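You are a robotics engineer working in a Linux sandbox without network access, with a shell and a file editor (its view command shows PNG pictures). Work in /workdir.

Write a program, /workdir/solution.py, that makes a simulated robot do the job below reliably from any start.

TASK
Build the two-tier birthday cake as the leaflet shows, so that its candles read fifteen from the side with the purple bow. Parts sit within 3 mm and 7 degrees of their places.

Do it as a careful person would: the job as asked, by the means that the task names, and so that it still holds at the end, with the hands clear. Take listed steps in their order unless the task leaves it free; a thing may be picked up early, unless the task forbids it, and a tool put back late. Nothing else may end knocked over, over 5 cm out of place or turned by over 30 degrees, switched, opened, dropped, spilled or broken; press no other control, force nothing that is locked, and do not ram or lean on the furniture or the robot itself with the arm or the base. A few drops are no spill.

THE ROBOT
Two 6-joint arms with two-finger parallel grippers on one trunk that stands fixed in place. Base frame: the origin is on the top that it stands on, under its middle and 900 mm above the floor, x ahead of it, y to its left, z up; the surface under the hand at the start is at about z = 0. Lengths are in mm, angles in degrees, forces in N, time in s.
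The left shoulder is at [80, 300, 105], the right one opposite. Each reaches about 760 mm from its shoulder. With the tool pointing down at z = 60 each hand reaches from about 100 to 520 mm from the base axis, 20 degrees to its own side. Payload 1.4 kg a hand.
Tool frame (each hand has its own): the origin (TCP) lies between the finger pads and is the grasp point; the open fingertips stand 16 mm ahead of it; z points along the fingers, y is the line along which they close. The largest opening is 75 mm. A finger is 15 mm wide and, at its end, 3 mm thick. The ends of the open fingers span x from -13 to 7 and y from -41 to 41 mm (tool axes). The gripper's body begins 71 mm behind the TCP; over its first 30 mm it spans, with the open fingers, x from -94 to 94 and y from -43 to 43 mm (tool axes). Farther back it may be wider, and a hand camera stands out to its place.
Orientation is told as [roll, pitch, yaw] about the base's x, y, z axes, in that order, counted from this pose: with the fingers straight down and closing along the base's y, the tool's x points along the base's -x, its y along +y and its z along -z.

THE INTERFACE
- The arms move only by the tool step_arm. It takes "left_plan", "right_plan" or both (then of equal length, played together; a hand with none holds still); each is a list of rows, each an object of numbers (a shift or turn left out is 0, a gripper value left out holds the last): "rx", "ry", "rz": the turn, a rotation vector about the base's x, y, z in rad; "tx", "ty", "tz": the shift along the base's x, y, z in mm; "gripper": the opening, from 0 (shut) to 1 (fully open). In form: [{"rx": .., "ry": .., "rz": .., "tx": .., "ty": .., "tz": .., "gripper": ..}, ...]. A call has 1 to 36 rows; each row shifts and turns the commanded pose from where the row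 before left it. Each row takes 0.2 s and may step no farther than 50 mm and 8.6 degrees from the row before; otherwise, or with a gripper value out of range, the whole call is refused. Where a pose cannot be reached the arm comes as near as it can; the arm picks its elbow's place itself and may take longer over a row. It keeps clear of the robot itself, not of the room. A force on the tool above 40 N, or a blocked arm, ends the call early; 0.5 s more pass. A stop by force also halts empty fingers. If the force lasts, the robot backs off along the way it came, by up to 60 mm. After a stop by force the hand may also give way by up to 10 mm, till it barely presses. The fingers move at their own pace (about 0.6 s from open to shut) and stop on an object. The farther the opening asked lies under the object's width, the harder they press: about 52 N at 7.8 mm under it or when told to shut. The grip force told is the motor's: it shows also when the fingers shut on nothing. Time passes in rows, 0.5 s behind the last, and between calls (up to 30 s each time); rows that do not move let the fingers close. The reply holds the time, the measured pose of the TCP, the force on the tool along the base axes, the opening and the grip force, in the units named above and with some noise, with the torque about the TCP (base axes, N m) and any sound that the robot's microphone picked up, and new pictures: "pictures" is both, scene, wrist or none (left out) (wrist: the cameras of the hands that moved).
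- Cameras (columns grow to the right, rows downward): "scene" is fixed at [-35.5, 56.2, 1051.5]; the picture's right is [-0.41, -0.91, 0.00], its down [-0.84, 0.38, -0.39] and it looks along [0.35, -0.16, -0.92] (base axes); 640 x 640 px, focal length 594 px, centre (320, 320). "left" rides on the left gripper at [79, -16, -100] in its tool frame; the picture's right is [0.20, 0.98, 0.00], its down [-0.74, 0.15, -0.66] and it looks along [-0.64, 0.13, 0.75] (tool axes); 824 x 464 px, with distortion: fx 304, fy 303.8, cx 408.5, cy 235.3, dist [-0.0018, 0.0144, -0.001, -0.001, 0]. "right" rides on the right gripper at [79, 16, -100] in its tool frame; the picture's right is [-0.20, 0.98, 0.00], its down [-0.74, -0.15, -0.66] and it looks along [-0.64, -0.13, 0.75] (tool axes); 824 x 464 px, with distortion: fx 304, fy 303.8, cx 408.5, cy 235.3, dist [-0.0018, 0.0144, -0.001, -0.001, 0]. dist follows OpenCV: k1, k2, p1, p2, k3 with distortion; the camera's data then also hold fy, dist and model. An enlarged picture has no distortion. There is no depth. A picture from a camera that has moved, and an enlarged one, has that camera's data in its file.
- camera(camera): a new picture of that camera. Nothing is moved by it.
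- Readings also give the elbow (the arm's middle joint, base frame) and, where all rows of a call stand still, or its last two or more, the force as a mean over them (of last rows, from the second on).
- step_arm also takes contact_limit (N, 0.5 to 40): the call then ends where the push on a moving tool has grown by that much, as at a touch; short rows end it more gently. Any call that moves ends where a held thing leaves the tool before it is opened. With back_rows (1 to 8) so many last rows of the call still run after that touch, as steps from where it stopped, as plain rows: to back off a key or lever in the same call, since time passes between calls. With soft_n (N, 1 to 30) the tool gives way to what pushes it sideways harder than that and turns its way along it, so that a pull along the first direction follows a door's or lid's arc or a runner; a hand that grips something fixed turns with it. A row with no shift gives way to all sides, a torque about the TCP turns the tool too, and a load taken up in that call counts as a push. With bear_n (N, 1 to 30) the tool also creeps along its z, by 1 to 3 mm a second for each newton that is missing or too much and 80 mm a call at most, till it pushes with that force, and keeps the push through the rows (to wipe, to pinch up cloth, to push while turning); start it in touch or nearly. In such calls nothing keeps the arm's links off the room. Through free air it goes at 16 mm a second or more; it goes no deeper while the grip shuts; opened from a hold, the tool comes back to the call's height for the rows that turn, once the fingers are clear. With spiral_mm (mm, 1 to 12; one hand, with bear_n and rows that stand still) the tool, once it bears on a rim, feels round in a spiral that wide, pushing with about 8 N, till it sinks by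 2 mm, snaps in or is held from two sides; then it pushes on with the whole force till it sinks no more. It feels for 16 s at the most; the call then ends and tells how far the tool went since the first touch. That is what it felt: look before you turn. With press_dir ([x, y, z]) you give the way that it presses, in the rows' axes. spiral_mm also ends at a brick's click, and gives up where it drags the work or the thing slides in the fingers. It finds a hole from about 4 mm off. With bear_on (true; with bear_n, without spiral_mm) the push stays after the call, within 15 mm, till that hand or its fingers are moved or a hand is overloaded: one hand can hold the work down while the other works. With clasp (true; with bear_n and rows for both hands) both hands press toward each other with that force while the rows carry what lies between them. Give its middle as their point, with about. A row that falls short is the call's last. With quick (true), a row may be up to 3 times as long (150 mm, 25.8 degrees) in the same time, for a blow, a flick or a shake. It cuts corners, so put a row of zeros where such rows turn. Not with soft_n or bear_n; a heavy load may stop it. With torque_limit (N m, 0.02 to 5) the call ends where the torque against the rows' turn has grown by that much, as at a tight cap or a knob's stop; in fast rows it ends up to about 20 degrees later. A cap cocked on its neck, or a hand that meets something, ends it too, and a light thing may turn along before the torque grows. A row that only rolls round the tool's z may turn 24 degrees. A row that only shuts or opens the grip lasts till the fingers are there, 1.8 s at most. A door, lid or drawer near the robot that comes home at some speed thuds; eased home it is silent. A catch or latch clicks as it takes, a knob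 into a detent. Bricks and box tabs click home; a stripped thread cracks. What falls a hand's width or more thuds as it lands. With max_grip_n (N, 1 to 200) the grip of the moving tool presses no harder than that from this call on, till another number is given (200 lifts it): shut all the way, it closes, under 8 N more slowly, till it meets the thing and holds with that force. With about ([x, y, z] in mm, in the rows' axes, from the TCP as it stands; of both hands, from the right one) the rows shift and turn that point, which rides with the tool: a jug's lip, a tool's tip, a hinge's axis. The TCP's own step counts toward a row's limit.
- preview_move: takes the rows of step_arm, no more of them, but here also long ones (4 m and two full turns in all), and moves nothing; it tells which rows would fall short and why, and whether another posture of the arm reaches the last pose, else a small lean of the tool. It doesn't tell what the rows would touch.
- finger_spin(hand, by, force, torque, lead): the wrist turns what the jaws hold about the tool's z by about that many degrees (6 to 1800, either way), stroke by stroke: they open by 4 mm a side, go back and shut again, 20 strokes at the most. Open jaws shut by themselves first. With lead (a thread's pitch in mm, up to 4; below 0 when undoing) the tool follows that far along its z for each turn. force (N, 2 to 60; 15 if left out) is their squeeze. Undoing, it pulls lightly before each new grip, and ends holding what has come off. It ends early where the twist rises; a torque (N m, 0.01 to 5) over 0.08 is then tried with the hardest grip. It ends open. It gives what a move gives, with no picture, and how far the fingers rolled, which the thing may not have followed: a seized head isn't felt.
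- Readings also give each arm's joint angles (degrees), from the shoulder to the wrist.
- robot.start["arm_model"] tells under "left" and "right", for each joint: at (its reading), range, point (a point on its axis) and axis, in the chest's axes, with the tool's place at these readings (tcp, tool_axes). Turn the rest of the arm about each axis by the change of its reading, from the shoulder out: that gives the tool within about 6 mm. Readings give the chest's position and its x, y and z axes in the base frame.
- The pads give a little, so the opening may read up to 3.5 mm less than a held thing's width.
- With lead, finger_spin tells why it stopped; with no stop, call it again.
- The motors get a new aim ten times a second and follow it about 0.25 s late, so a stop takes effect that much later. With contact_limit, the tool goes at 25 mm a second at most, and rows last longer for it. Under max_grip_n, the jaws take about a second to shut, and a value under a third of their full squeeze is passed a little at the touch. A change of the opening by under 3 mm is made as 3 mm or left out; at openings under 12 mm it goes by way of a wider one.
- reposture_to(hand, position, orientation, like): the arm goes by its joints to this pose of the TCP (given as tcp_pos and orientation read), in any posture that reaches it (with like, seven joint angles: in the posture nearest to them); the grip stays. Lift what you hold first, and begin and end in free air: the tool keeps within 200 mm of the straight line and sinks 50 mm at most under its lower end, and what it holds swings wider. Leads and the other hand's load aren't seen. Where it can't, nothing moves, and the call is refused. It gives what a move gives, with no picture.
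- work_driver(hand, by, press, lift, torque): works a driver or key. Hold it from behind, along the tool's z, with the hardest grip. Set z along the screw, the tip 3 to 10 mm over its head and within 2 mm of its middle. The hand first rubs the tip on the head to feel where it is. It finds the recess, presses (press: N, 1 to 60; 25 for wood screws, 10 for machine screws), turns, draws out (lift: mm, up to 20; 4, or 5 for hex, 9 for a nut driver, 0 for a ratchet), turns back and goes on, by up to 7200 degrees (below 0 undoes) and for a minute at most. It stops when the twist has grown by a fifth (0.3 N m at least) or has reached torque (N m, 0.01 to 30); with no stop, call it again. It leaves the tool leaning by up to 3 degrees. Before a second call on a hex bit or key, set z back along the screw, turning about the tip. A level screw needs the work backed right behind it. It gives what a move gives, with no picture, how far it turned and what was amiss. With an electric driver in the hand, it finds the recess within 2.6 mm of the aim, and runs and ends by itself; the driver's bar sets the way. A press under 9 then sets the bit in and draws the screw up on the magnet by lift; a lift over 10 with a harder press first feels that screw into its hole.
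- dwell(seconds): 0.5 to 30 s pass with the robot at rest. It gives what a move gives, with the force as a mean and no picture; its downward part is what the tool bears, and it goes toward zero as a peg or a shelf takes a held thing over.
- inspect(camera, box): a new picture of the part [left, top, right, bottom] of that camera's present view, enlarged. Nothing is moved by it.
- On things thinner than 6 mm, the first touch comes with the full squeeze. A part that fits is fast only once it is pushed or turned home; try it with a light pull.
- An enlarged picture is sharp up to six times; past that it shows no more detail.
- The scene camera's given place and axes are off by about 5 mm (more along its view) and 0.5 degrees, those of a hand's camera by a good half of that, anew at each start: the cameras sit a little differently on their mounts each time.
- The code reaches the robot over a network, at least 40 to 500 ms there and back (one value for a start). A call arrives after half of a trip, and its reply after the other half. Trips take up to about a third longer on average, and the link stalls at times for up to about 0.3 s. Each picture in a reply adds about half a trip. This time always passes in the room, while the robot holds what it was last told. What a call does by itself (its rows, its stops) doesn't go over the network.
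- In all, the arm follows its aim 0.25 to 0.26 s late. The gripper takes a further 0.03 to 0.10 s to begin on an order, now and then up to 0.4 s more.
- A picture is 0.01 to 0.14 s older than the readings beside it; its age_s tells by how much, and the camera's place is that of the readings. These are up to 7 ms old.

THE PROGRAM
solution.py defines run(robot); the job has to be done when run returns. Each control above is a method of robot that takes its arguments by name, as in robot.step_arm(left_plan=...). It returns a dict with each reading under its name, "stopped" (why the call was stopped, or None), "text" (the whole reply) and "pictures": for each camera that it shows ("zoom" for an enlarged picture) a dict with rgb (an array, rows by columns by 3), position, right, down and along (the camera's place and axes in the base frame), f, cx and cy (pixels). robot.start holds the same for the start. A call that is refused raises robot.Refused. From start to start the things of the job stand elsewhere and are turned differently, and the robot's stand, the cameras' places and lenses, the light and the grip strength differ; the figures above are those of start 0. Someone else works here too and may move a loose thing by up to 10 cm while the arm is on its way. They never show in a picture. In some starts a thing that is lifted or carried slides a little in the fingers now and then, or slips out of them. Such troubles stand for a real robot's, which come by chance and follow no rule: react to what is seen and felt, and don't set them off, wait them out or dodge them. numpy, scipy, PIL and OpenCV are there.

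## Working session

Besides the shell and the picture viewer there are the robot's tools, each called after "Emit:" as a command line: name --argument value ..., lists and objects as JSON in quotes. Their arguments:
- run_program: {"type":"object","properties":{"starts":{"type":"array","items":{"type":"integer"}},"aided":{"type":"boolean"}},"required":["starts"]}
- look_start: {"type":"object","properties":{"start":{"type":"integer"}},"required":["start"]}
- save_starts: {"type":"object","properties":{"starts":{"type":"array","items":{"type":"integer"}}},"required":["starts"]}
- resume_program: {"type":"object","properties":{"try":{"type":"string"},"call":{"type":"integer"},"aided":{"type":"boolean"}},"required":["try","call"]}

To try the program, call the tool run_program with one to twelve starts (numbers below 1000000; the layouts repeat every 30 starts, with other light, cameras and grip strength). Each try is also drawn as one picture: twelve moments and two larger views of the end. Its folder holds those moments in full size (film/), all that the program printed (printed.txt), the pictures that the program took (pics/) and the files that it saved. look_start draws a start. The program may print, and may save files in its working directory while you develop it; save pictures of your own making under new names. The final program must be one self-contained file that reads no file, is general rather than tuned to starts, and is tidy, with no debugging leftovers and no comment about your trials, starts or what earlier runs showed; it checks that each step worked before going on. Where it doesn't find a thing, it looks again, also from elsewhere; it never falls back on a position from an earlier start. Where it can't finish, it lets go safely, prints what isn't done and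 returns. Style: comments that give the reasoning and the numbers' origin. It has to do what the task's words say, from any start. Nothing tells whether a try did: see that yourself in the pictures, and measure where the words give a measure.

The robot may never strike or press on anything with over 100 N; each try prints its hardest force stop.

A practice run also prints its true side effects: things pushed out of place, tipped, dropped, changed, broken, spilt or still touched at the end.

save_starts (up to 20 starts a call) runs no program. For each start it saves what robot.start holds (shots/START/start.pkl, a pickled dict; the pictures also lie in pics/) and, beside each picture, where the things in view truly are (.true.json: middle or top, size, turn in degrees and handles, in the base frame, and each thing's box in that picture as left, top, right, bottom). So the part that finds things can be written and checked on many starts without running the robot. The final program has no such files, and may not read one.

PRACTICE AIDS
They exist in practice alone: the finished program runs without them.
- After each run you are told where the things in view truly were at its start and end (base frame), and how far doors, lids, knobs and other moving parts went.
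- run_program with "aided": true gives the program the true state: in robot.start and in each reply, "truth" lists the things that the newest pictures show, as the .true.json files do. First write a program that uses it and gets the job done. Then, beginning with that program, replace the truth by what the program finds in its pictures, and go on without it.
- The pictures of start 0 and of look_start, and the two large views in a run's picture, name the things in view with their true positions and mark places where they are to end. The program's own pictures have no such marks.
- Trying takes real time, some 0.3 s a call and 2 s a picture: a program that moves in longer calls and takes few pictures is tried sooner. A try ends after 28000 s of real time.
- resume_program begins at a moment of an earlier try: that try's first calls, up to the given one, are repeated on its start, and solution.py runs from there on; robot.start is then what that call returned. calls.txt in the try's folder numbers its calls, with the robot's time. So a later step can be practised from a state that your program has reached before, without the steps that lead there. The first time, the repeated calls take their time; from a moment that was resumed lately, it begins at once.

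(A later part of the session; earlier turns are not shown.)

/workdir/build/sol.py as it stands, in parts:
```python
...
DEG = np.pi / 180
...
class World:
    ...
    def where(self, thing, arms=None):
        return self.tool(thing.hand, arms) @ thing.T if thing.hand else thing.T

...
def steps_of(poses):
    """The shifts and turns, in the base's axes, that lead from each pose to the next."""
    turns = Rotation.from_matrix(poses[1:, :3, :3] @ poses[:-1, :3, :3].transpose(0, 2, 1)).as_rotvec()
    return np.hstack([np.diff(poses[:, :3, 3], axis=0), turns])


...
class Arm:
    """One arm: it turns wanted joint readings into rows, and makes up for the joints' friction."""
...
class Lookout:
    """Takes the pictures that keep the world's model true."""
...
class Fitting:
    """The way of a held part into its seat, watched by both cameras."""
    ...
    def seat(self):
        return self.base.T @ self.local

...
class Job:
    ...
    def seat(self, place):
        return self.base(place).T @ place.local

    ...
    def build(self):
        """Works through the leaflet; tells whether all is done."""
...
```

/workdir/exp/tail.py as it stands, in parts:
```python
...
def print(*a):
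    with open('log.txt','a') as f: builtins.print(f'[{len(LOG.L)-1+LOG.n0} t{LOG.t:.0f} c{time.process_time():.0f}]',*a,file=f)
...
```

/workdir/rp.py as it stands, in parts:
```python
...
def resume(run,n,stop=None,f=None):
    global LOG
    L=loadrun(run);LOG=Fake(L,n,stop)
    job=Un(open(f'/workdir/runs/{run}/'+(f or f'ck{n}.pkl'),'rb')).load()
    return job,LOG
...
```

```bash
cd /workdir; awk -v a=372 -v b=460 '{n=substr($1,2)+0; if(n>=a&&n<=b)print}' runs/026_start35/log.txt | grep -v "pillar" | cut -c1-150
```

```text
[372 t804 c73]   see r small cake right 0.81 n147/210 s0.5 [-0.1  0.4  0.3  1.6  0.3 -0.3] err [ 0.9 -0.9 -1. ] tilt 1/1
[372 t804 c73] gauge pw (0s)
[372 t804 c74] plan_held small cake right cost 0.5 w12 z86 lean 32 at None (0s)
[376 t818 c74] change_side True (0s)
[378 t821 c74]   see l small cake right 0.69 n155/172 s1.4 [-1.2  2.4 -1.1 -2.4  2.6  1.7] err [-2.2 -2.5 -1.9] tilt 3/2
[378 t821 c74]   see r small cake right 0.61 n156/210 s4.2 [ 1.2 -1.   1.3  0.4 -0.1 -3. ] err [-1.7 -0.9 -1.5] tilt 3/2
[378 t821 c74] gauge pw doubt 0.39 (0s)
[382 t826 c74]   see l small cake right 0.66 n153/171 s0.8 [-0.3  0.4 -0.1 -0.   0.2  0.4] err [-1.6 -1.5 -1.5] tilt 1/3
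[382 t826 c75]   see r small cake right 0.64 n156/210 s2.0 [ 0.1 -0.5  0.3  0.1 -0.2 -0.9] err [-1.3 -1.4 -1.5] tilt 1/3
[382 t826 c75] gauge pw doubt 0.38 (0s)
[391 t840 c75] poke (array([-3.1, -1. , -1. ]), [-3.3, -1.2, -2.1]) (0s)
[393 t842 c75]   see l small cake right 0.70 n154/173 s1.7 [-0.6 -0.2  0.2 -1.5 -0.2  0.2] err [-1.9 -1.9 -1. ] tilt 1/2
[393 t842 c75]   see r small cake right 0.66 n158/214 s3.5 [ 0.1 -0.3  0.4  0.3 -0.8 -1.4] err [-1.6 -1.4 -0.8] tilt 1/2
[393 t842 c75] gauge pw doubt 0.37 (0s)
[399 t850 c75]   see l small cake right 0.72 n152/170 s1.6 [ 0.1 -0.3 -0.6 -0.9  0.3  0.7] err [-1.9 -2.5 -1.1] tilt 1/2
[399 t850 c75]   see r small cake right 0.62 n160/215 s1.2 [ 0.3 -0.2  0.  -0.  -0.  -0.6] err [-1.9 -2.1 -1.7] tilt 1/2
[399 t850 c75] gauge pw doubt 0.37 (0s)
[408 t864 c75] poke (array([-1.7, -1.2,  0.4]), [-2.2, 0.8, 0.9]) (0s)
[410 t867 c76]   see l small cake right 0.67 n153/170 s1.9 [ 0.1 -0.3 -0.4 -1.6 -0.7 -0.2] err [-2.  -1.6 -1.7] tilt 1/3
[410 t867 c76]   see r small cake right 0.64 n162/215 s2.8 [ 0.  -0.3  0.4  0.1 -0.8 -0.2] err [-2.5 -1.6 -1.5] tilt 1/3
[410 t867 c76] gauge pw doubt 0.37 (0s)
[416 t874 c76]   see l small cake right 0.71 n152/169 s1.4 [ 0.1 -0.1 -0.7 -0.3  0.4  0.3] err [-2.7 -1.  -1.4] tilt 1/2
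[416 t874 c76]   see r small cake right 0.62 n162/216 s1.9 [ 0.  -0.3  0.2  0.  -0.5  0.1] err [-2.5 -1.7 -1.1] tilt 0/2
[416 t874 c76] gauge pw doubt 0.37 (0s)
[419 t879 c76] poke (array([ 0.3,  0.5, -1. ]), [-2.5, -0.7, -2.2]) (0s)
[421 t882 c76]   see l small cake right 0.71 n152/170 s2.8 [ 0.1 -1.   0.2 -2.5 -0.3  0.7] err [-2.1 -1.2 -1.1] tilt 1/2
[421 t882 c76]   see r small cake right 0.68 n167/219 s2.8 [ 0.   0.2 -0.3  0.2 -0.9  0. ] err [-2.4 -1.9 -1.3] tilt 1/2
[421 t882 c76] gauge pw doubt 0.36 (0s)
[427 t889 c77]   see l small cake right 0.67 n154/170 s1.6 [ 0.1  0.4 -0.3  0.3  1.1  0.7] err [-2.9 -1.3 -1. ] tilt 2/2
[427 t889 c77]   see r small cake right 0.63 n165/218 s2.7 [ 0.1 -0.3  0.2  0.1 -0.9  0.3] err [-2.7 -2.  -1.7] tilt 1/2
[427 t889 c77] gauge pw doubt 0.37 (0s)
[436 t903 c77] poke (array([-1.2,  0.7, -0.9]), [-2.2, -0.4, -2.9]) (0s)
[438 t906 c77]   see l small cake right 0.70 n154/171 s3.3 [ 0.  -1.1  0.5 -2.8 -0.   0.9] err [-2.2 -1.4 -1.6] tilt 1/2
[438 t906 c77]   see r small cake right 0.64 n174/225 s2.2 [ 0.3 -0.3  0.2  0.  -0.7  0.2] err [-2.2 -1.6 -1.4] tilt 1/2
[438 t906 c77] gauge pw doubt 0.37 (0s)
[444 t913 c77]   see l small cake right 0.68 n154/170 s1.5 [-0.   0.  -0.5  0.3  0.9  0.9] err [-2.  -2.  -1.8] tilt 2/3
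[444 t913 c77]   see r small cake right 0.63 n173/223 s1.9 [ 0.2 -0.5  0.4 -0.1 -0.2  0. ] err [-1.6 -1.6 -1.5] tilt 2/3
[444 t913 c77] gauge pw doubt 0.37 (0s)
[453 t926 c77] poke (array([-2.7, -1.5, -1.4]), [-0.5, -0.6, 1.1]) (0s)
[455 t929 c78]   see l small cake right 0.66 n153/172 s1.9 [-0.5 -0.   0.6 -1.6  0.1  0.4] err [-2.8 -0.7 -1.7] tilt 1/1
[455 t929 c78]   see r small cake right 0.72 n173/226 s3.7 [-0.2 -0.4  0.1  0.2 -1.2 -0. ] err [-2.5 -0.6 -1.8] tilt 0/1
[455 t929 c78] gauge pw doubt 0.36 (0s)
[455 t929 c78] let go [-1.8 -0.2  7.3] [-1.1, -0.2, 1.2]
[457 t933 c78] SETBACK the right arm would pass a joint's limit
[457 t933 c78] the right arm would pass a joint's limit
[457 t933 c78] sits small cake False [-1.6 -0.   7.3] tilt 0.2 yaw 0.7
[457 t933 c78] checkpoint 457
[457 t933 c78] plan_pick small cake right cost 13.4 w12 z86 lean 30 at None from [ 295. -151.  141.] tilt 0 (0s)
[460 t940 c78]   see r small cake  0.26 n193/232 s1.3 [ 0.2  0.2 -0.1 -0.1  0.1 -0.1] err [-0.5 -2.6  7.2] tilt 0/0
[460 t940 c78] SETBACK the small cake is not as it was
```

```bash
cd /workdir && cat dv.py | head -50; cat tmp/rv.py | head -40; sed -n 1,181p src/a_geo.py
```

```text
# development helpers
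import os,sys,glob,json,pickle,time,subprocess
os.environ.setdefault('OMP_NUM_THREADS','1');os.environ.setdefault('OPENBLAS_NUM_THREADS','1')
exec(open('/workdir/build.py').read(),{})
sys.path.insert(0,'/workdir/build');sys.path.insert(0,'/workdir')
import sol
from sol import *
from PIL import Image
from mont import mont
np.set_printoptions(linewidth=220,suppress=True,precision=2)
def loadrun(run):
    d=f'/workdir/runs/{run}';L=pickle.load(open(d+'/log.pkl','rb'));fs={}
    for f in sorted(glob.glob(d+'/pics/*.png'),key=lambda f:int(os.path.basename(f).split('_')[0])):
        fs.setdefault(os.path.basename(f)[:-4].split('_',1)[1],[]).append(f)
    for n,k,r in L:
        for c,p in r['pictures'].items():
            f=fs[c].pop(0)
            if 'rgb' not in p: p['rgb']=np.array(Image.open(f).convert('RGB'))
    return L
SURV=[0,1,32,5,6,9,10,11,12,18,20,24]
def tool_reading(r,h): return pose(r[h+'_tcp_pos'],Rotation.from_euler('xyz',r[h+'_orientation'],degrees=True).as_matrix()@TOOL_DOWN)
def views_of(L):
    V=[];st={};T={}
    for n,k,r in L:
        for t in r.get('truth',[]): T[(t['name'],tuple(t['centre']))]=t
        if 'left_tcp_pos' in r:
            for h in HANDS:
                q=inverse(h,tool_reading(r,h));tr=np.zeros(6)
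                if h in st: tr=np.clip(st[h].travel+(q-st[h].q)/(.5*DEG),-1,1)
                st[h]=ArmState(q,tr,r[h+'_gripper_width'])
        for c,p in r['pictures'].items():
            if c in HANDS: V.append(View(c,p,dict(st)))
    return V,list(T.values())
def draw(view,lines,im=None,s=1):
    im=cv2.resize(view.rgb,None,fx=s,fy=s,interpolation=cv2.INTER_CUBIC) if im is None else im
    if lines is not None:
        for p,n,e,t in zip(lines.pixels,lines.normals,lines.edges,lines.trust):
            a=(p+.5)*s-.5;cv2.circle(im,(int(a[0]*16),int(a[1]*16)),int(16*max(.6,s/3)),(0,255,0) if t>.6 else (255,0,0),-1,cv2.LINE_AA,4)
    return im
def crop(view,lines,size=300,pad=12):
    lo=lines.pixels.min(0);hi=lines.pixels.max(0);c=(lo+hi)/2;w=(hi-lo).max()/2+pad;s=size/(2*w)
    M=np.array([[s,0,size/2-s*c[0]],[0,s,size/2-s*c[1]]]);im=cv2.warpAffine(view.rgb,M,(size,size),flags=cv2.INTER_CUBIC)
    for p,t in zip(lines.pixels,lines.trust):
        a=M@np.r_[p,1];cv2.circle(im,(int(a[0]*16),int(a[1]*16)),20,(0,255,0) if t>.6 else (255,0,255),-1,cv2.LINE_AA,4)
    return im
def truthT(t,dz=0): return pose((t['centre'][0],t['centre'][1],dz),rot(2,(t['yaw']-90)*DEG))
def named(TR,n): return [t for t in TR if t['name']==n]
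def rectv(w,v,T,xr,yr,s=2,g=10,gain=1.3,axes=(0,1)):
    xs=np.arange(xr[0],xr[1],1/s);ys=np.arange(yr[1],yr[0],-1/s)
    X=T[:3,3]+xs[None,:,None]*T[:3,axes[0]]+ys[:,None,None]*T[:3,axes[1]]
import sys;sys.path.insert(0,'/workdir')
import os;os.environ['SRC']='src_bak_1430'
from rp import *
import rp
run,ck,stop,name=sys.argv[1],int(sys.argv[2]),int(sys.argv[3]),sys.argv[4]
job,LOG=resume(run,ck,stop)
try: job.build()
except End as e: print('end',e,LOG.n)
w=job.world;t=[t for t in w.things if t.hand][0];ims=[]
for v in job.rig.views[-2:]:
    l=w.fit(v,t);print(v.hand,l.share,[(c,(l.colours==c).sum(),l.trust[l.colours==c].mean().round(2)) for c in set(l.colours)])
    im=crop(v,l,420,25);l.pixels_=l.pixels
    lo=l.pixels.min(0);hi=l.pixels.max(0);c=(lo+hi)/2;ww=(hi-lo).max()/2+25;s=420/(2*ww)
    ims+=[cv2.warpAffine(v.rgb,np.array([[s,0,210-s*c[0]],[0,s,210-s*c[1]]]),(420,420),flags=cv2.INTER_CUBIC),im]
np.save(f'/workdir/tmp/rv_{name}.npy',np.hstack(ims))
"""Builds the two-tier birthday cake of the leaflet with two arms and their hand cameras.

Every thing has a shape model. One Kalman filter fits these models to their outlines in the
pictures and learns from the same fits how far the arms and cameras are off their readings.
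A planner picks grips, hand-overs and paths that keep clear of all that was seen. Each part is
looked at before it is gripped, in the hand and in its place, and is fetched again if need be.

Lengths are in mm and angles in rad. A pose is a 4 x 4 matrix; a twist is (shift, turn).
"""
import collections
import contextlib
import functools
import itertools
import re

import cv2
import numpy as np
from scipy import ndimage
from scipy.sparse import csgraph
from scipy.spatial import ConvexHull
from scipy.spatial.transform import Rotation

DEG = np.pi / 180
UP = np.array([0.0, 0.0, 1.0])
HANDS = ("left", "right")
SIDE = {"left": 1, "right": -1}
OTHER = {"left": "right", "right": "left"}


# ---------------------------------------------------------------- poses

def unit(v):
    v = np.asarray(v, float)
    return v / np.maximum(np.linalg.norm(v, axis=-1, keepdims=True), 1e-9)


def cross(a, b):
    """np.cross for 3-vectors without its overhead, which would rule the outline fits."""
    return a[..., [1, 2, 0]] * b[..., [2, 0, 1]] - a[..., [2, 0, 1]] * b[..., [1, 2, 0]]


def rot(axis, angle):
    """Rotation matrices about axis 0, 1 or 2."""
    angle = np.asarray(angle, float)
    i, j = (axis + 1) % 3, (axis + 2) % 3
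    R = np.zeros(angle.shape + (3, 3))
    R[..., axis, axis] = 1
    R[..., i, i] = R[..., j, j] = np.cos(angle)
    R[..., j, i] = np.sin(angle)
    R[..., i, j] = -R[..., j, i]
    return R


def pose(p=(0, 0, 0), R=np.eye(3)):
    p = np.asarray(p, float)
    T = np.zeros(np.broadcast_shapes(p.shape[:-1], R.shape[:-2]) + (4, 4))
    T[..., :3, :3], T[..., :3, 3], T[..., 3, 3] = R, p, 1
    return T


def inv(T):
    R = np.swapaxes(T[..., :3, :3], -1, -2)
    return pose(-(R @ T[..., :3, 3:])[..., 0], R)


def apply(T, points):
    """Points (..., n, 3) carried by poses (..., 4, 4)."""
    return np.asarray(points, float) @ np.swapaxes(T[..., :3, :3], -1, -2) + T[..., None, :3, 3]


def shifted(T, shift):
    return pose(shift) @ T


def from_twist(twist):
    return pose(twist[..., :3], Rotation.from_rotvec(twist[..., 3:]).as_matrix())


def to_twist(T):
    return np.concatenate([T[..., :3, 3], Rotation.from_matrix(T[..., :3, :3]).as_rotvec()], -1)


def frame(z, y):
    """Rotations with this z axis and with their y axis as near to y as may be."""
    z = unit(z)
    x = unit(cross(np.asarray(y, float), z))
    return np.stack(np.broadcast_arrays(x, cross(z, x), z), -1)


def angle_between(a, b):
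    return np.arccos(np.clip((unit(a) * unit(b)).sum(-1), -1, 1))


def spread(n):
    """n directions spread evenly over the sphere (a Fibonacci spiral)."""
    z = 1 - (2 * np.arange(n) + 1) / n
    a = np.arange(n) * np.pi * (3 - np.sqrt(5))
    return np.c_[np.sqrt(1 - z * z) * np.cos(a), np.sqrt(1 - z * z) * np.sin(a), z]


# ---------------------------------------------------------------- kinematics
# The chain of robot.start["arm_model"] in closed form. The joints are, for both arms alike:
# swing, shoulder, elbow, wrist pitch, wrist yaw, roll. The third reading is always 0.

BASE = {hand: np.array([60.0, 300.0 * SIDE[hand], 0.0]) for hand in HANDS}
SHOULDER_OUT, SHOULDER_UP, UPPER_ARM, WRIST_LINK = 20.0, 105.0, 264.0, 74.0
FOREARM, FOREARM_BEND = np.hypot(245.0, 60.0), np.arctan2(60.0, 245.0)
WRIST_TO_TCP = np.array([44.1, 0.0, 166.0])
TOOL_DOWN = np.diag([-1.0, 1.0, -1.0])
JOINT_MIN = np.array([-145, -88, 16, -88, -88, -118]) * DEG
JOINT_MAX = np.array([145, 118, 175, 88, 88, 118]) * DEG

# The hand cameras' nominal poses in the tool frame, from the data sheet.
CAMERA = {hand: pose((78.6, -16.35 * s, -100), frame((-0.643, 0.1333 * s, 0.754), (-0.738, 0.153 * s, -0.657)))
          for hand, s in SIDE.items()}


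def chain(hand, q):
    """The tool's pose and the places of shoulder, elbow, wrist pitch joint and wrist."""
    q = np.asarray(q, float)
    bend = q[..., 1] + q[..., 2] - FOREARM_BEND
    pitch = np.pi - q[..., 1] - q[..., 2] - q[..., 3]
    zero = np.zeros_like(pitch)
    out = np.stack([zero + SHOULDER_OUT, UPPER_ARM * np.sin(q[..., 1]), FOREARM * np.sin(bend),
                    WRIST_LINK * np.sin(pitch)], -1).cumsum(-1)
    high = np.stack([zero + SHOULDER_UP, UPPER_ARM * np.cos(q[..., 1]), FOREARM * np.cos(bend),
                     -WRIST_LINK * np.cos(pitch)], -1).cumsum(-1)
    points = BASE[hand] + np.stack([out * np.cos(q[..., :1]), out * np.sin(q[..., :1]), high], -1)
    R = rot(2, q[..., 0]) @ rot(1, -pitch) @ rot(0, q[..., 4]) @ rot(2, q[..., 5]) @ TOOL_DOWN
    return pose(points[..., 3, :] + R @ WRIST_TO_TCP, R), points


def forward(hand, q):
    return chain(hand, q)[0]


def inverse(hand, T):
    """Joint angles for tool poses. Out of reach, the elbow comes out beyond its limit."""
    R = T[..., :3, :3]
    wrist = T[..., :3, 3] - R @ WRIST_TO_TCP - BASE[hand]
    swing = np.arctan2(wrist[..., 1], wrist[..., 0])
    M = rot(2, -swing) @ R @ TOOL_DOWN
    yaw = np.arcsin(np.clip(-M[..., 1, 2], -1, 1))
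    roll = np.arctan2(M[..., 1, 0], M[..., 1, 1])
    pitch = np.arctan2(-M[..., 0, 2], M[..., 2, 2])
    out = np.hypot(wrist[..., 0], wrist[..., 1]) - SHOULDER_OUT - WRIST_LINK * np.sin(pitch)
    high = wrist[..., 2] - SHOULDER_UP + WRIST_LINK * np.cos(pitch)
    cosine = (out ** 2 + high ** 2 - UPPER_ARM ** 2 - FOREARM ** 2) / (2 * UPPER_ARM * FOREARM)
    fold = np.arccos(np.clip(cosine, -1, 1))
    shoulder = np.arctan2(out, high) - np.arctan2(FOREARM * np.sin(fold), UPPER_ARM + FOREARM * np.cos(fold))
    elbow = fold + FOREARM_BEND
    return np.stack([swing, shoulder, elbow, np.pi - pitch - shoulder - elbow, yaw, roll], -1)


def joint_twists(hand, q, T):
    """6 x 6: the twist, in the axes and about the origin of pose T, of a turn of each joint."""
    tool, points = chain(hand, q)
    swing = rot(2, q[0])
    yaw_axis = (swing @ rot(1, q[1] + q[2] + q[3] - np.pi))[:, 0]
    axes = np.array([UP, swing[:, 1], swing[:, 1], swing[:, 1], yaw_axis, -tool[:3, 2]])
    through = np.vstack([BASE[hand], points, points[3]])
    return np.hstack([cross(axes, T[:3, 3] - through) @ T[:3, :3], axes @ T[:3, :3]]).T


def weight_torques(q, load):
    """Rough torques (N m) of the arm's weight and a load (kg) at the TCP, one for each joint.

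    The masses are guesses for an arm of this size: the filter fits each joint's give to them.
    """
    tool, points = chain("left", q)
    middles = (points[..., :-1, :] + points[..., 1:, :]) / 2
    gripper = tool[..., :3, 3] - tool[..., :3, :3] @ np.array([39.0, 0.0, 106.0])
    centres = np.concatenate([middles, gripper[..., None, :], tool[..., None, :3, 3]], -2)
    masses = np.array([1.3, 1.0, 0.45, 0.9, load])
    swing = rot(2, q[..., 0])
    yaw_axis = (swing @ rot(1, q[..., 1] + q[..., 2] + q[..., 3] - np.pi))[..., 0]
    torques = np.zeros(q.shape)
    for k in range(4):
        moment = masses[k:] @ (centres[..., k:, :] - points[..., k:k + 1, :])
        torques[..., k + 1] = (cross(moment, -UP) * (yaw_axis if k == 3 else swing[..., 1])).sum(-1)
    return torques * 9.81e-3
```

```bash
cd /workdir && sed -n 150,462p src/c_vision.py
```

```text
        self.doubt = np.sqrt(((self.J @ spread_) * self.J).sum(1))
        self.reach = int(np.clip(3 * np.percentile(self.doubt, 80) + 2 * self.noise.max() + 2, 4, 40))
        self.score_edges(view, along)

    def score_edges(self, view, along):
        """An edge is a sharp change that has the colour on its inner side and not on its outer."""
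        t = np.arange(-self.reach - 3, self.reach + 4)
        grid = self.pixels[:, None] + t[:, None] * self.normals[:, None]
        rgb = sum(view.colours(grid + k * along[:, None]) for k in (-0.8, 0, 0.8)) / 3
        fits, may_fit = np.zeros((2, *rgb.shape[:2]), np.float32)
        for colour in set(self.colours):
            which, shaded = self.colours == colour, f"shaded {colour}"
            fits[which] = likeness(rgb[which], colour)
            may_fit[which] = likeness(rgb[which], shaded) if shaded in COLOURS else fits[which]
        change = rgb[:, 2:] - rgb[:, :-2]
        grey = change.mean(-1, keepdims=True)
        sharp = np.sqrt(grey[..., 0] ** 2 + 2 * ((change - grey) ** 2).sum(-1))
        before, here, after = sharp[:, 1:-3], sharp[:, 2:-2], sharp[:, 3:-1]
        inner, outer = np.maximum(may_fit[:, :-6], may_fit[:, 1:-5]), np.minimum(fits[:, 6:], fits[:, 5:-1])
        score = here / (here + 14) * (0.1 + 0.9 * inner) * (1 - 0.6 * outer)
        self.score = np.where((here >= before) & (here > after), score, 0)
        self.where = t[3:-3] + np.clip(0.5 * (after - before) / (2 * here - before - after + 1e-6), -0.5, 0.5)

    def field(self, blur):
        """Each line's edge scores, blurred so that a near miss still counts, with zeros at its ends."""
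        t = np.arange(-self.reach, self.reach + 1)
        near = np.exp(-2 * ((t[:, None] - t) / max(self.reach / 7, 1.0) ** blur) ** 2).astype(np.float32)
        return np.pad(np.sqrt(np.sqrt(self.score.astype(np.float32) ** 4 @ near)), ((0, 0), (1, 1)))

    def refine(self, twist, spread_):
        """Least squares on the nearest good edges: the twist, its information and the share that fits.

        Blur and exposure move all edges outward or inward alike; that shift is a seventh unknown.
        """
        J = np.c_[self.J, np.ones(self.count)]
        prior = np.zeros((7, 7))
        prior[:6, :6], prior[6, 6] = np.linalg.inv(spread_), 1 / 0.3 ** 2
        start = np.r_[twist, 0]
        x, rows = start.copy(), np.arange(self.count)
        for slack in (1.5, 1.2, 0.9, 0.7, 0.6, 0.6):
            miss = self.where - (J @ (x - start))[:, None]
            pull = self.score * np.exp(-0.5 * (miss / np.hypot(slack, self.noise)[:, None]) ** 2)
            k = pull.argmax(1)
            self.trust = pull[rows, k] / (pull[rows, k] + 0.15) * 1.15
            weight = self.trust * self.novelty / self.noise ** 2
            H = (J.T * weight) @ J
            x = x + np.linalg.solve(H + prior, J.T @ (weight * miss[rows, k]) - prior @ x)
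        self.edges = self.where[rows, k]
        information = H[:6, :6] - np.outer(H[:6, 6], H[6, :6]) / (H[6, 6] + prior[6, 6])
        found = np.minimum(pull[rows, k] / 0.35, 1)
        self.found = {c: found[self.colours == c].mean() for c in set(self.colours) if (self.colours == c).sum() >= 12}
        return x[:6], information, float(found @ self.worth)


def search(sets, twist, spread_, rng):
    """The twist, within the spread, that puts most of these Lines on edges (cross-entropy method)."""
    root = np.linalg.cholesky(spread_ + 1e-12 * np.eye(6))
    mean, cloud = np.linalg.solve(root, twist), np.eye(6) * 1.2
    for blur in np.linspace(1, 0, 5):
        tries = np.vstack([mean, mean + rng.standard_normal((400, 6)) @ cloud.T])
        merit = -0.5 * (tries ** 2).sum(1)
        for lines in sets:
            shifts = np.rint((tries @ root.T - twist) @ lines.J.T).astype(int) + lines.reach + 1
            merit += 60 * lines.field(blur)[np.arange(lines.count), np.clip(shifts, 0, 2 * lines.reach + 2)] @ lines.worth
        best = tries[np.argsort(-merit)[:25]]
        mean, cloud = best[0], np.linalg.cholesky(np.cov(best.T) + 1e-4 * np.eye(6))
    return root @ mean


# ---------------------------------------------------------------- the filter

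class ArmState:
    """An arm at one moment: joint readings, their last direction of travel, opening and load."""

    def __init__(self, q, travel, width, load=0.0):
        self.q, self.travel, self.width, self.load = q, travel, width, load


class Thing:
    """A shape with its pose: in the base frame, or in the tool frame of the hand that holds it."""

    def __init__(self, shape, T):
        self.shape, self.T, self.hand, self.index = shape, T, None, None
        self.looks = shape       # the shape that it shows: a soft thing gives in a grip
        self.stood = T           # its pose when it was last picked up
        self.score = 1.0         # how well the pictures bore it out when it was found
        self.sought = False      # whether that was from close by


# An arm's unknowns: joint offsets, give under weight (per N m), play, the camera's twist on its
# mount, the twist of the arm's foot, and a remainder for each joint that holds only near the
# present posture. Means and spreads are those that calibrations of this robot come to.
OFFSET, GIVE, PLAY, MOUNT, FOOT, REST = (slice(6 * k, 6 * k + 6) for k in range(6))
REST_SPREAD = np.array([0.12, 0.06, 0.08, 0.14, 0.14, 0.15]) * DEG
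ARM_MEAN = np.r_[np.array([0, 0, -0.5, 0, 0, 0, 0, 0.07, 0.15, 0.26, 0.4, 0, -0.16, -0.03, 0, -0.06, -0.1, -0.09]) * DEG,
                 np.zeros(10), -1 * DEG, np.zeros(7)]
ARM_SPREAD = np.r_[np.array([0.4, 0.8, 1, 3, 2, 3, 0.001, 0.06, 0.15, 0.25, 0.4, 0.001, *[0.06] * 6]) * DEG,
                   [2.5] * 3, [0.25 * DEG] * 3, 15, 6, 5, 0.4 * DEG, 0.6 * DEG, 0.01 * DEG, REST_SPREAD]
ARMS_SIZE = 2 * len(ARM_MEAN)


def carry(T):
    """6 x 6: a frame's twist as the twist of a pose T that rides on it."""
    R, p = T[:3, :3], T[:3, 3]
    return np.block([[R.T, (cross(np.eye(3), p) @ R).T], [np.zeros((3, 3)), R.T]])


class World:
    """A Kalman filter over the errors of both arms and the poses of all things."""

    def __init__(self, arms):
        self.errors = {hand: ARM_MEAN.copy() for hand in HANDS}
        self.block = {"left": slice(0, ARMS_SIZE // 2), "right": slice(ARMS_SIZE // 2, ARMS_SIZE)}
        self.P = np.diag(np.tile(ARM_SPREAD ** 2, 2))
        self.things, self.first, self.arms = [], arms, arms
        self.rng = np.random.default_rng(0)
        self.shunned = {hand: [] for hand in HANDS}      # readings at which a move has failed

    # -- arms

    def arm_moved(self, hand, state):
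        """Takes new readings. The remainder fades over some 25 degrees of travel."""
        before, self.arms = self.arms.get(hand), {**self.arms, hand: state}
        if before is not None:
            keep = np.exp(-np.linalg.norm(state.q - before.q) / (25 * DEG))
            rest = np.arange(len(self.P))[self.block[hand]][REST]
            self.errors[hand][REST] *= keep
            self.P[rest] *= keep
            self.P[:, rest] *= keep
            self.P[rest, rest] += (1 - keep ** 2) * REST_SPREAD ** 2

    def is_present(self, hand, state):
        return np.abs(state.q - self.arms[hand].q).max() < 0.5 * DEG

    def forget_arms(self):
        """Keeps of the arms only that the fingertips lay within some 3 mm of their first readings."""
        self.P[:ARMS_SIZE], self.P[:, :ARMS_SIZE] = 0, 0
        self.P[:ARMS_SIZE, :ARMS_SIZE] = np.diag(np.tile(ARM_SPREAD ** 2, 2))
        for hand, state in self.first.items():
            T = self.tool(hand, self.first)
            effect, extra = self.arm_effect(hand, state, T)
            spread_, information = effect @ self.P @ effect.T + extra, np.diag([1 / 3 ** 2] * 3 + [0] * 3)
            miss = to_twist(inv(T) @ forward(hand, state.q))
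            self.update(effect, spread_, information,
                        spread_ @ np.linalg.solve(np.eye(6) + information @ spread_, information @ miss))

    def foot(self, hand):
        return pose(BASE[hand]) @ from_twist(self.errors[hand][FOOT]) @ pose(-BASE[hand])

    def slip(self, hand, q, load, travel=0, rest=0):
        """By how much the joints truly stand off the readings q."""
        e = self.errors[hand]
        return e[OFFSET] + e[GIVE] * weight_torques(q, load) + e[PLAY] * travel + e[REST] * rest

    def true_joints(self, hand, state):
        return state.q + self.slip(hand, state.q, state.load, state.travel, self.is_present(hand, state))

    def tool(self, hand, arms=None):
        return self.foot(hand) @ forward(hand, self.true_joints(hand, (arms or self.arms)[hand]))

    def chain_at(self, hand, q, load=0.0):
        """Where the tool and the joints truly are at readings q (..., 6)."""
        tool, points = chain(hand, q + self.slip(hand, q, load))
        return self.foot(hand) @ tool, apply(self.foot(hand), points)

    def readings_for(self, hand, T, load=0.0, travel=0, rest=0):
        """What the joints read when the tool truly stands at poses T (..., 4, 4)."""
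        q = inverse(hand, inv(self.foot(hand)) @ T)
        return q - self.slip(hand, q - self.errors[hand][OFFSET], load, travel, rest)

    def mount(self, hand):
        return CAMERA[hand] @ from_twist(self.errors[hand][MOUNT])

    def camera(self, view):
        return self.tool(view.hand, view.arms) @ self.mount(view.hand)

    def arm_effect(self, hand, state, T):
        """How the unknowns move a pose T that rides on the hand, and the spread that they leave out."""
        T = inv(self.foot(hand)) @ T
        J = joint_twists(hand, self.true_joints(hand, state), T)
        present = self.is_present(hand, state)
        effect = np.zeros((6, len(self.P)))
        effect[:, self.block[hand]] = np.hstack([J, J * weight_torques(state.q, state.load), J * state.travel,
                                                 np.zeros((6, 6)), carry(shifted(T, -BASE[hand])), J * present])
        return effect, (J * REST_SPREAD ** 2) @ J.T * (not present)

    def arm_solids(self, hand, state, with_camera=True):
        return arm_solids(hand, self.true_joints(hand, state), state.width, with_camera).at(self.foot(hand))

    # -- things

    def add(self, shape, T, spread_):
        thing = Thing(shape, T)
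        thing.index = slice(len(self.P), len(self.P) + 6)
        self.P = np.pad(self.P, (0, 6))
        self.things.append(thing)
        self.reset(thing, T, spread_)
        return thing

    def remove(self, thing):
        keep = np.delete(np.arange(len(self.P)), thing.index)
        self.P = self.P[np.ix_(keep, keep)]
        self.things.remove(thing)
        for k, other in enumerate(self.things):
            other.index = slice(ARMS_SIZE + 6 * k, ARMS_SIZE + 6 * k + 6)

    def reset(self, thing, T, spread_):
        thing.T = T
        self.P[thing.index] = self.P[:, thing.index] = 0
        self.loosen(thing, spread_)

    def loosen(self, thing, spread_):
        """Adds doubt: (mm, degrees) for all axes alike, or six numbers along the thing's own."""
        spread_ = np.repeat(spread_, 6 // len(spread_)) * np.repeat([1, DEG], 3)
        if thing.shape.round:
            spread_[5] = 1e-3
        self.P[thing.index, thing.index] += np.diag(spread_ ** 2)

    def named(self, *shapes):
        return [t for t in self.things if t.shape in shapes]

    def where(self, thing, arms=None):
        return self.tool(thing.hand, arms) @ thing.T if thing.hand else thing.T

    def hand_to(self, thing, hand):
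        """From now on the thing rides on this hand, or on none."""
        T = self.where(thing)
        change = np.eye(len(self.P))
        for holder, sign in ((thing.hand, 1), (hand, -1)):
            if holder:
                change[thing.index] += sign * self.arm_effect(holder, self.arms[holder], T @ thing.shape.middle)[0]
        self.P = change @ self.P @ change.T
        thing.hand, thing.T, thing.looks = hand, inv(self.tool(hand)) @ T if hand else T, thing.shape

    def tip_doubt(self, thing, base):
        """The spread (mm) of a held part's origin across its axis, against a thing that stands."""
        T = self.where(thing)
        effect = self.arm_effect(thing.hand, self.arms[thing.hand], T)[0]
        effect[:, thing.index] += carry(inv(thing.shape.middle))
        effect[:, base.index] -= carry(inv(base.T @ base.shape.middle) @ T)
        return np.sqrt(np.linalg.eigvalsh(effect[:2] @ self.P @ effect[:2].T).max())

    def solids(self, without=(), arms=None):
        return [t.shape.solids.at(self.where(t, arms)) for t in self.things if t not in without]

    def blockers(self, view, without=()):
        arms = [self.arm_solids(hand, state, hand != view.hand) for hand, state in view.arms.items()]
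        return Solids.join(arms + self.solids(without, view.arms))

    # -- measuring

    def seen_from(self, view, thing):
        """The thing in the camera's frame, how the unknowns move it there, and its spread there."""
        T = inv(self.camera(view)) @ self.where(thing, view.arms)
        middle = self.where(thing, view.arms) @ thing.shape.middle
        effect, extra = np.zeros((6, len(self.P))), np.diag([0.1 ** 2] * 3 + [(0.05 * DEG) ** 2] * 3)
        effect[:, thing.index] = np.eye(6)
        if thing.hand != view.hand:
            for hand, sign in ((thing.hand, 1), (view.hand, -1)):
                if hand:
                    part, more = self.arm_effect(hand, view.arms[hand], middle)
                    effect, extra = effect + sign * part, extra + more
        effect[:, self.block[view.hand]][:, MOUNT] = -carry(T @ thing.shape.middle)
        return T, effect, effect @ self.P @ effect.T + extra

    def lines(self, view, thing, T, spread_):
        """The Lines of a thing if it stood at T in the camera's frame, or None if it is out of sight."""
        centre = (T @ thing.shape.middle)[:3, 3]
        if angle_between(centre, UP) > 1.0 + thing.shape.radius / np.linalg.norm(centre):
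            return None
        camera, blockers = self.camera(view), self.blockers(view, [thing])
        lines = Lines(view, thing.looks, T, lambda points: blockers.hide(camera[:3, 3], apply(camera @ T, points), 0.7), spread_)
        return lines if lines.count else None

    def fit(self, view, thing, guess=None):
        """Fits the outline in one view. Gives the lines and what they tell, or None if out of sight."""
        T, effect, spread_ = self.seen_from(view, thing)
        middle = thing.shape.middle
        twist = np.zeros(6) if guess is None else to_twist(inv(T @ middle) @ guess @ middle)
        small = np.diag([0.3 ** 2] * 3 + [(0.2 * DEG) ** 2] * 3)
        for turn in range(4):
            wide = turn == 0 and guess is None
            lines = self.lines(view, thing, thing.shape.moved(T, twist), spread_ if wide else small)
            if lines is None:
                return None
            before = twist
            if wide and lines.reach > 5:
                twist = search([lines], twist, spread_, self.rng)
                continue
            twist, lines.information, lines.share = lines.refine(twist, spread_)
            if np.abs(lines.J @ (twist - before)).max() < 1.0:
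                break
        lines.twist, lines.effect, lines.spread, lines.T = twist, effect, spread_, thing.shape.moved(T, twist)
        lines.surprise = float(np.sqrt(twist @ np.linalg.solve(spread_, twist)))
        return lines

    def update(self, effect, spread_, information, twist):
        """The Kalman update for a relative pose that was found to be off by `twist`."""
        gain = self.P @ effect.T
        step = gain @ np.linalg.solve(spread_, twist)
        self.P = self.P - gain @ np.linalg.solve(np.eye(6) + information @ spread_, information) @ gain.T
        self.P = (self.P + self.P.T) / 2
        for hand in HANDS:
            self.errors[hand] += step[self.block[hand]]
        for thing in self.things:
            thing.T = thing.shape.moved(thing.T, step[thing.index])

    def measure(self, view, thing, guess=None, need=0.5):
        """Fits a thing and, if at least `need` of its outline is found, learns from it."""
        lines = self.fit(view, thing, guess)
        if lines is not None and lines.share >= need:
            self.update(lines.effect, lines.spread, lines.information, lines.twist)
        return lines
```

```bash
cd /workdir && cp -r src src_bak_026 && cat > tmp/sm.py <<'EOF'
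import sys;sys.path.insert(0,'/workdir')
import os;os.environ.setdefault('SRC','src_bak_026')
from rp import *
import rp
run,ck,stop,frm=sys.argv[1],int(sys.argv[2]),int(sys.argv[3]),int(sys.argv[4])
job,LOG=resume(run,ck,stop)
_sj=Arm.shift_joints;F=[None]
_fi=Fitting.__init__
def fi(self,*a): _fi(self,*a);F[0]=self
Fitting.__init__=fi
def off():
    f=F[0];d=steps_of(np.array([f.seat@f.turn,f.world.where(f.thing)]))[0];return f"tip {d[:3].round(1)} rot {(d[3:]/DEG).round(1)}"
def sj(self,c):
    r=_sj(self,c)
    if LOG.n>=frm and F[0]: print(LOG.n,'want',(c/DEG).round(2),'short',(r/DEG).round(2),off())
    return r
Arm.shift_joints=sj
_g=Lookout.gauge
def g(self,t,*a,**k):
    b=off() if F[0] else '';r=_g(self,t,*a,**k)
    if LOG.n>=frm and F[0]: print(LOG.n,'GAUGE',b,'->',off(),r)
    return r
Lookout.gauge=g
try: job.build()
except End as e: print('end',e,LOG.n)
EOF
python3 tmp/sm.py 026_start35 355 456 378 | cut -c1-160
```

```text
378 GAUGE tip [-10.6  -4.9  22.3] rot [-0.8  2.7 -0.3] -> tip [-10.2  -6.6  21.8] rot [-3.   0.4 -1.5] {'white', 'pink'}
382 GAUGE tip [-7.3 -4.3 12.8] rot [-1.1  0.8  0.1] -> tip [-7.3 -4.2 12.7] rot [-1.   0.9 -0.4] {'white', 'pink'}
383 want [ 0.    0.4   0.   -1.35  0.    0.  ] short [ 0.    0.33 -0.    1.17 -0.   -0.  ] tip [-6.4 -3.9 12.6] rot [-0.9  0.8 -0.3]
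384 want [ 0.    0.35  0.   -1.19  0.    0.  ] short [-0.   -0.05 -0.    0.78  0.    0.  ] tip [-5.  -2.1 10.9] rot [-1.   0.8 -0.2]
385 want [ 0.    0.    0.   -0.87  0.    0.37] short [-0.   -0.    0.    0.82 -0.   -0.04] tip [-4.5 -2.2 11.1] rot [-1.1  0.7  0.2]
386 want [ 0.    0.    0.   -0.79  0.    0.12] short [0.   0.   0.   0.79 0.   0.12] tip [-4.5 -2.2 11.1] rot [-1.1  0.7  0.2]
387 want [ 0.    0.    0.   -0.79  0.    0.12] short [-0.    0.   -0.    0.79  0.    0.15] tip [-4.6 -2.1 11.1] rot [-1.1  0.7  0.2]
388 want [ 0.    0.    0.   -0.8   0.    0.19] short [ 0.    0.   -0.    0.71 -0.   -0.26] tip [-4.2 -2.5 11.1] rot [-1.2  0.5  0.6]
389 want [-0.21  0.    0.   -0.76  0.   -0.63] short [-0.02 -0.    0.    0.85  0.   -0.13] tip [-4.2 -2.6 11.2] rot [-1.   0.8 -0.3]
390 want [ 0.    0.    0.   -0.78  0.    0.  ] short [ 0.   -0.    0.    0.78 -0.   -0.  ] tip [-4.4 -2.3 11.2] rot [-0.9  0.8 -0.2]
391 want [0.   2.11 0.   0.   0.   0.  ] short [-0.    0.99  0.    0.   -0.    0.  ] tip [-3.1 -1.   7. ] rot [-1.3  1.6 -0.2]
393 GAUGE tip [-3.1 -1.   7. ] rot [-1.3  1.6 -0.2] -> tip [-1.2  0.4  7.4] rot [-0.3  0.5 -1.5] {'white', 'pink'}
399 GAUGE tip [-5.4 -3.  13.6] rot [-0.7  0.9  0.1] -> tip [-3.9 -2.9 13.4] rot [-0.9 -0.2  0.1] {'white', 'pink'}
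400 want [ 0.    0.47  0.   -0.69  0.   -0.34] short [-0.   -0.56  0.    0.69  0.    0.15] tip [-3.  -2.1  9.7] rot [-1.3  0.6 -0.1]
401 want [ 0.   -0.43  0.   -0.59  0.   -0.2 ] short [-0.   -0.11  0.    0.53  0.   -0.12] tip [-3.5 -1.1 12.1] rot [-0.9  0.1 -0.2]
402 want [ 0.    0.    0.   -0.51  0.    0.38] short [-0.   -0.    0.    0.52  0.    0.13] tip [-3.4 -1.2 12.1] rot [-1.   0.   0.1]
403 want [-0.76  0.    0.   -0.48  0.72  0.  ] short [ 0.09  0.   -0.    0.46 -0.01 -0.  ] tip [-3.4 -1.6 11.9] rot [-0.5  0.4 -0.2]
404 want [ 0.    0.    0.   -0.54  0.    0.16] short [-0.    0.   -0.    0.47  0.   -0.16] tip [-3.3 -1.5 12. ] rot [-0.7  0.2  0.2]
405 want [ 0.    0.    0.   -0.52  0.    0.13] short [ 0.   -0.    0.    0.54 -0.   -0.07] tip [-3.4 -1.5 12. ] rot [-0.7  0.2  0.4]
406 want [ 0.    0.    0.   -0.52  0.    0.  ] short [-0.   -0.    0.    0.55 -0.   -0.  ] tip [-3.6 -1.2 12.1] rot [-0.7  0.2  0.5]
407 want [-0.29  0.    0.   -0.52  0.   -0.38] short [-0.1  -0.   -0.    0.46  0.    0.1 ] tip [-2.5 -2.5 12. ] rot [-0.6  0.3 -0.1]
408 want [0.   2.26 0.   0.   0.   0.  ] short [-0.    1.18  0.   -0.    0.    0.  ] tip [-1.7 -1.2  8.4] rot [-1.   1.  -0.1]
410 GAUGE tip [-1.7 -1.2  8.4] rot [-1.   1.  -0.1] -> tip [0.7 2.2 8.7] rot [ 0.9 -0.4 -0.5] {'white', 'pink'}
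416 GAUGE tip [-4.6 -2.8 11.6] rot [-0.4  0.4 -0. ] -> tip [-3.7 -3.1 11. ] rot [-0.4  0.1  0.1] {'white', 'pink'}
417 want [ 0.    0.77 -0.92  0.    0.   -0.43] short [-0.    0.6   0.99  0.    0.   -0.22] tip [-4.1 -2.1 10. ] rot [-0.3  0.4 -0.4]
418 want [ 0.    0.53 -0.91  0.    0.    0.18] short [-0.   -0.2  -0.17 -0.   -0.    0.12] tip [-0.9 -0.  12. ] rot [-0.2  0.2 -0.3]
419 want [0.   2.27 0.   0.   0.   0.  ] short [ 0.    1.16  0.    0.   -0.   -0.  ] tip [0.3 0.5 7. ] rot [-0.7  1.1 -0.3]
421 GAUGE tip [0.3 0.5 7. ] rot [-0.7  1.1 -0.3] -> tip [4.3 2.9 6.9] rot [ 0.9 -1.   0.5] {'white', 'pink'}
427 GAUGE tip [-5.  -4.8 13.6] rot [-0.6  0.8 -0.1] -> tip [-6.  -4.8 13.4] rot [-0.9  1.1  0.7] {'white', 'pink'}
428 want [ 0.    0.28  0.   -1.18  0.   -0.68] short [ 0.   -0.08  0.    0.76 -0.    0.33] tip [-3.7 -3.4 12.4] rot [-0.7  1.2  0.2]
429 want [ 0.    0.    0.   -0.74  0.   -0.55] short [ 0.    0.   -0.    0.32 -0.    0.01] tip [-2.1 -1.6 12.8] rot [-0.2  1.  -0.3]
430 want [ 0.    0.    0.   -0.32  0.    0.  ] short [-0.   -0.    0.    0.35  0.    0.  ] tip [-2.2 -1.5 12.9] rot [-0.2  1.  -0.3]
431 want [ 0.    0.    0.   -0.33  0.    0.  ] short [ 0.   -0.    0.    0.33 -0.   -0.  ] tip [-2.1 -1.5 12.9] rot [-0.2  1.  -0.3]
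432 want [ 0.    0.    0.   -0.31  0.    0.  ] short [ 0.    0.   -0.    0.22 -0.   -0.  ] tip [-1.9 -1.5 13. ] rot [-0.2  0.9 -0.3]
433 want [ 0.    0.    0.   -0.28  0.    0.  ] short [0.   0.   0.   0.28 0.   0.  ] tip [-1.9 -1.5 13. ] rot [-0.2  0.9 -0.3]
434 want [ 0.    0.    0.   -0.28  0.    0.  ] short [ 0.   -0.    0.    0.31  0.    0.  ] tip [-1.9 -1.5 13.1] rot [-0.2  0.9 -0.3]
435 want [ 0.    0.    0.   -0.28  0.    0.  ] short [-0.   -0.    0.    0.27  0.    0.  ] tip [-1.8 -1.5 13.1] rot [-0.3  0.9 -0.4]
436 want [0.   2.54 0.   0.   0.   0.  ] short [-0.    1.06  0.    0.   -0.    0.  ] tip [-1.2  0.7  7.1] rot [-0.8  2.1 -0.2]
438 GAUGE tip [-1.2  0.7  7.1] rot [-0.8  2.1 -0.2] -> tip [4.3 3.9 7.7] rot [ 0.5 -0.8  0.9] {'white', 'pink'}
444 GAUGE tip [-5.7 -3.5 13.7] rot [-0.6  1.  -0.1] -> tip [-5.9 -3.8 13.6] rot [-1.3  1.2  0.7] {'white', 'pink'}
445 want [ 0.    0.19  0.   -1.07  0.   -0.29] short [-0.   -0.11  0.    0.73  0.   -0.34] tip [-4.6 -1.2 12.9] rot [-1.   1.2  0.3]
446 want [-0.28  0.    0.   -0.65  0.    0.  ] short [ 0.18  0.   -0.    0.27 -0.   -0.  ] tip [-3.1 -0.2 13.3] rot [-0.8  0.9  0.4]
447 want [-0.28  0.    0.   -0.33  0.    0.  ] short [ 0.26  0.   -0.    0.21  0.    0.  ] tip [-2.9  0.3 13.3] rot [-0.8  0.8  0.4]
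448 want [-0.36  0.    0.   -0.26  0.    0.  ] short [-0.04 -0.    0.    0.29 -0.   -0.  ] tip [-1.8 -1.3 13.4] rot [-0.8  0.8  0.1]
449 want [ 0.   -0.88  1.25 -1.24  0.    0.  ] short [-0.   -0.06 -0.38  0.55  0.    0.  ] tip [-4.6 -2.3 10.1] rot [-0.8  0.9  0.2]
450 want [ 0.   -0.33  0.   -0.84  0.    0.  ] short [ 0.    0.26  0.    0.81 -0.   -0.  ] tip [-4.3 -1.9 10.8] rot [-0.7  0.7  0.3]
451 want [ 0.   -0.19  0.   -0.74  0.    0.23] short [-0.    0.13 -0.    0.65  0.    0.23] tip [-4.2 -1.7 10.9] rot [-0.7  0.6  0.3]
452 want [ 0.   -0.16  0.   -0.69  0.    0.24] short [-0.    0.01 -0.    0.61 -0.   -0.3 ] tip [-4.  -1.9 11.3] rot [-0.7  0.4  0.9]
453 want [0.   2.13 0.   0.   0.   0.  ] short [-0.    0.79  0.   -0.    0.    0.  ] tip [-2.7 -1.5  6.6] rot [-1.4  1.2  0.8]
455 GAUGE tip [-2.7 -1.5  6.6] rot [-1.4  1.2  0.8] -> tip [ 0.4 -1.7  7.3] rot [-0.1 -0.2  0.7] {'white', 'pink'}
456 want [0. 0. 0. 0. 0. 0.] short [-0.  0. -0. -0.  0. -0.] tip [ 0.4 -1.7  7.3] rot [-0.1 -0.2  0.7]
end  457
```

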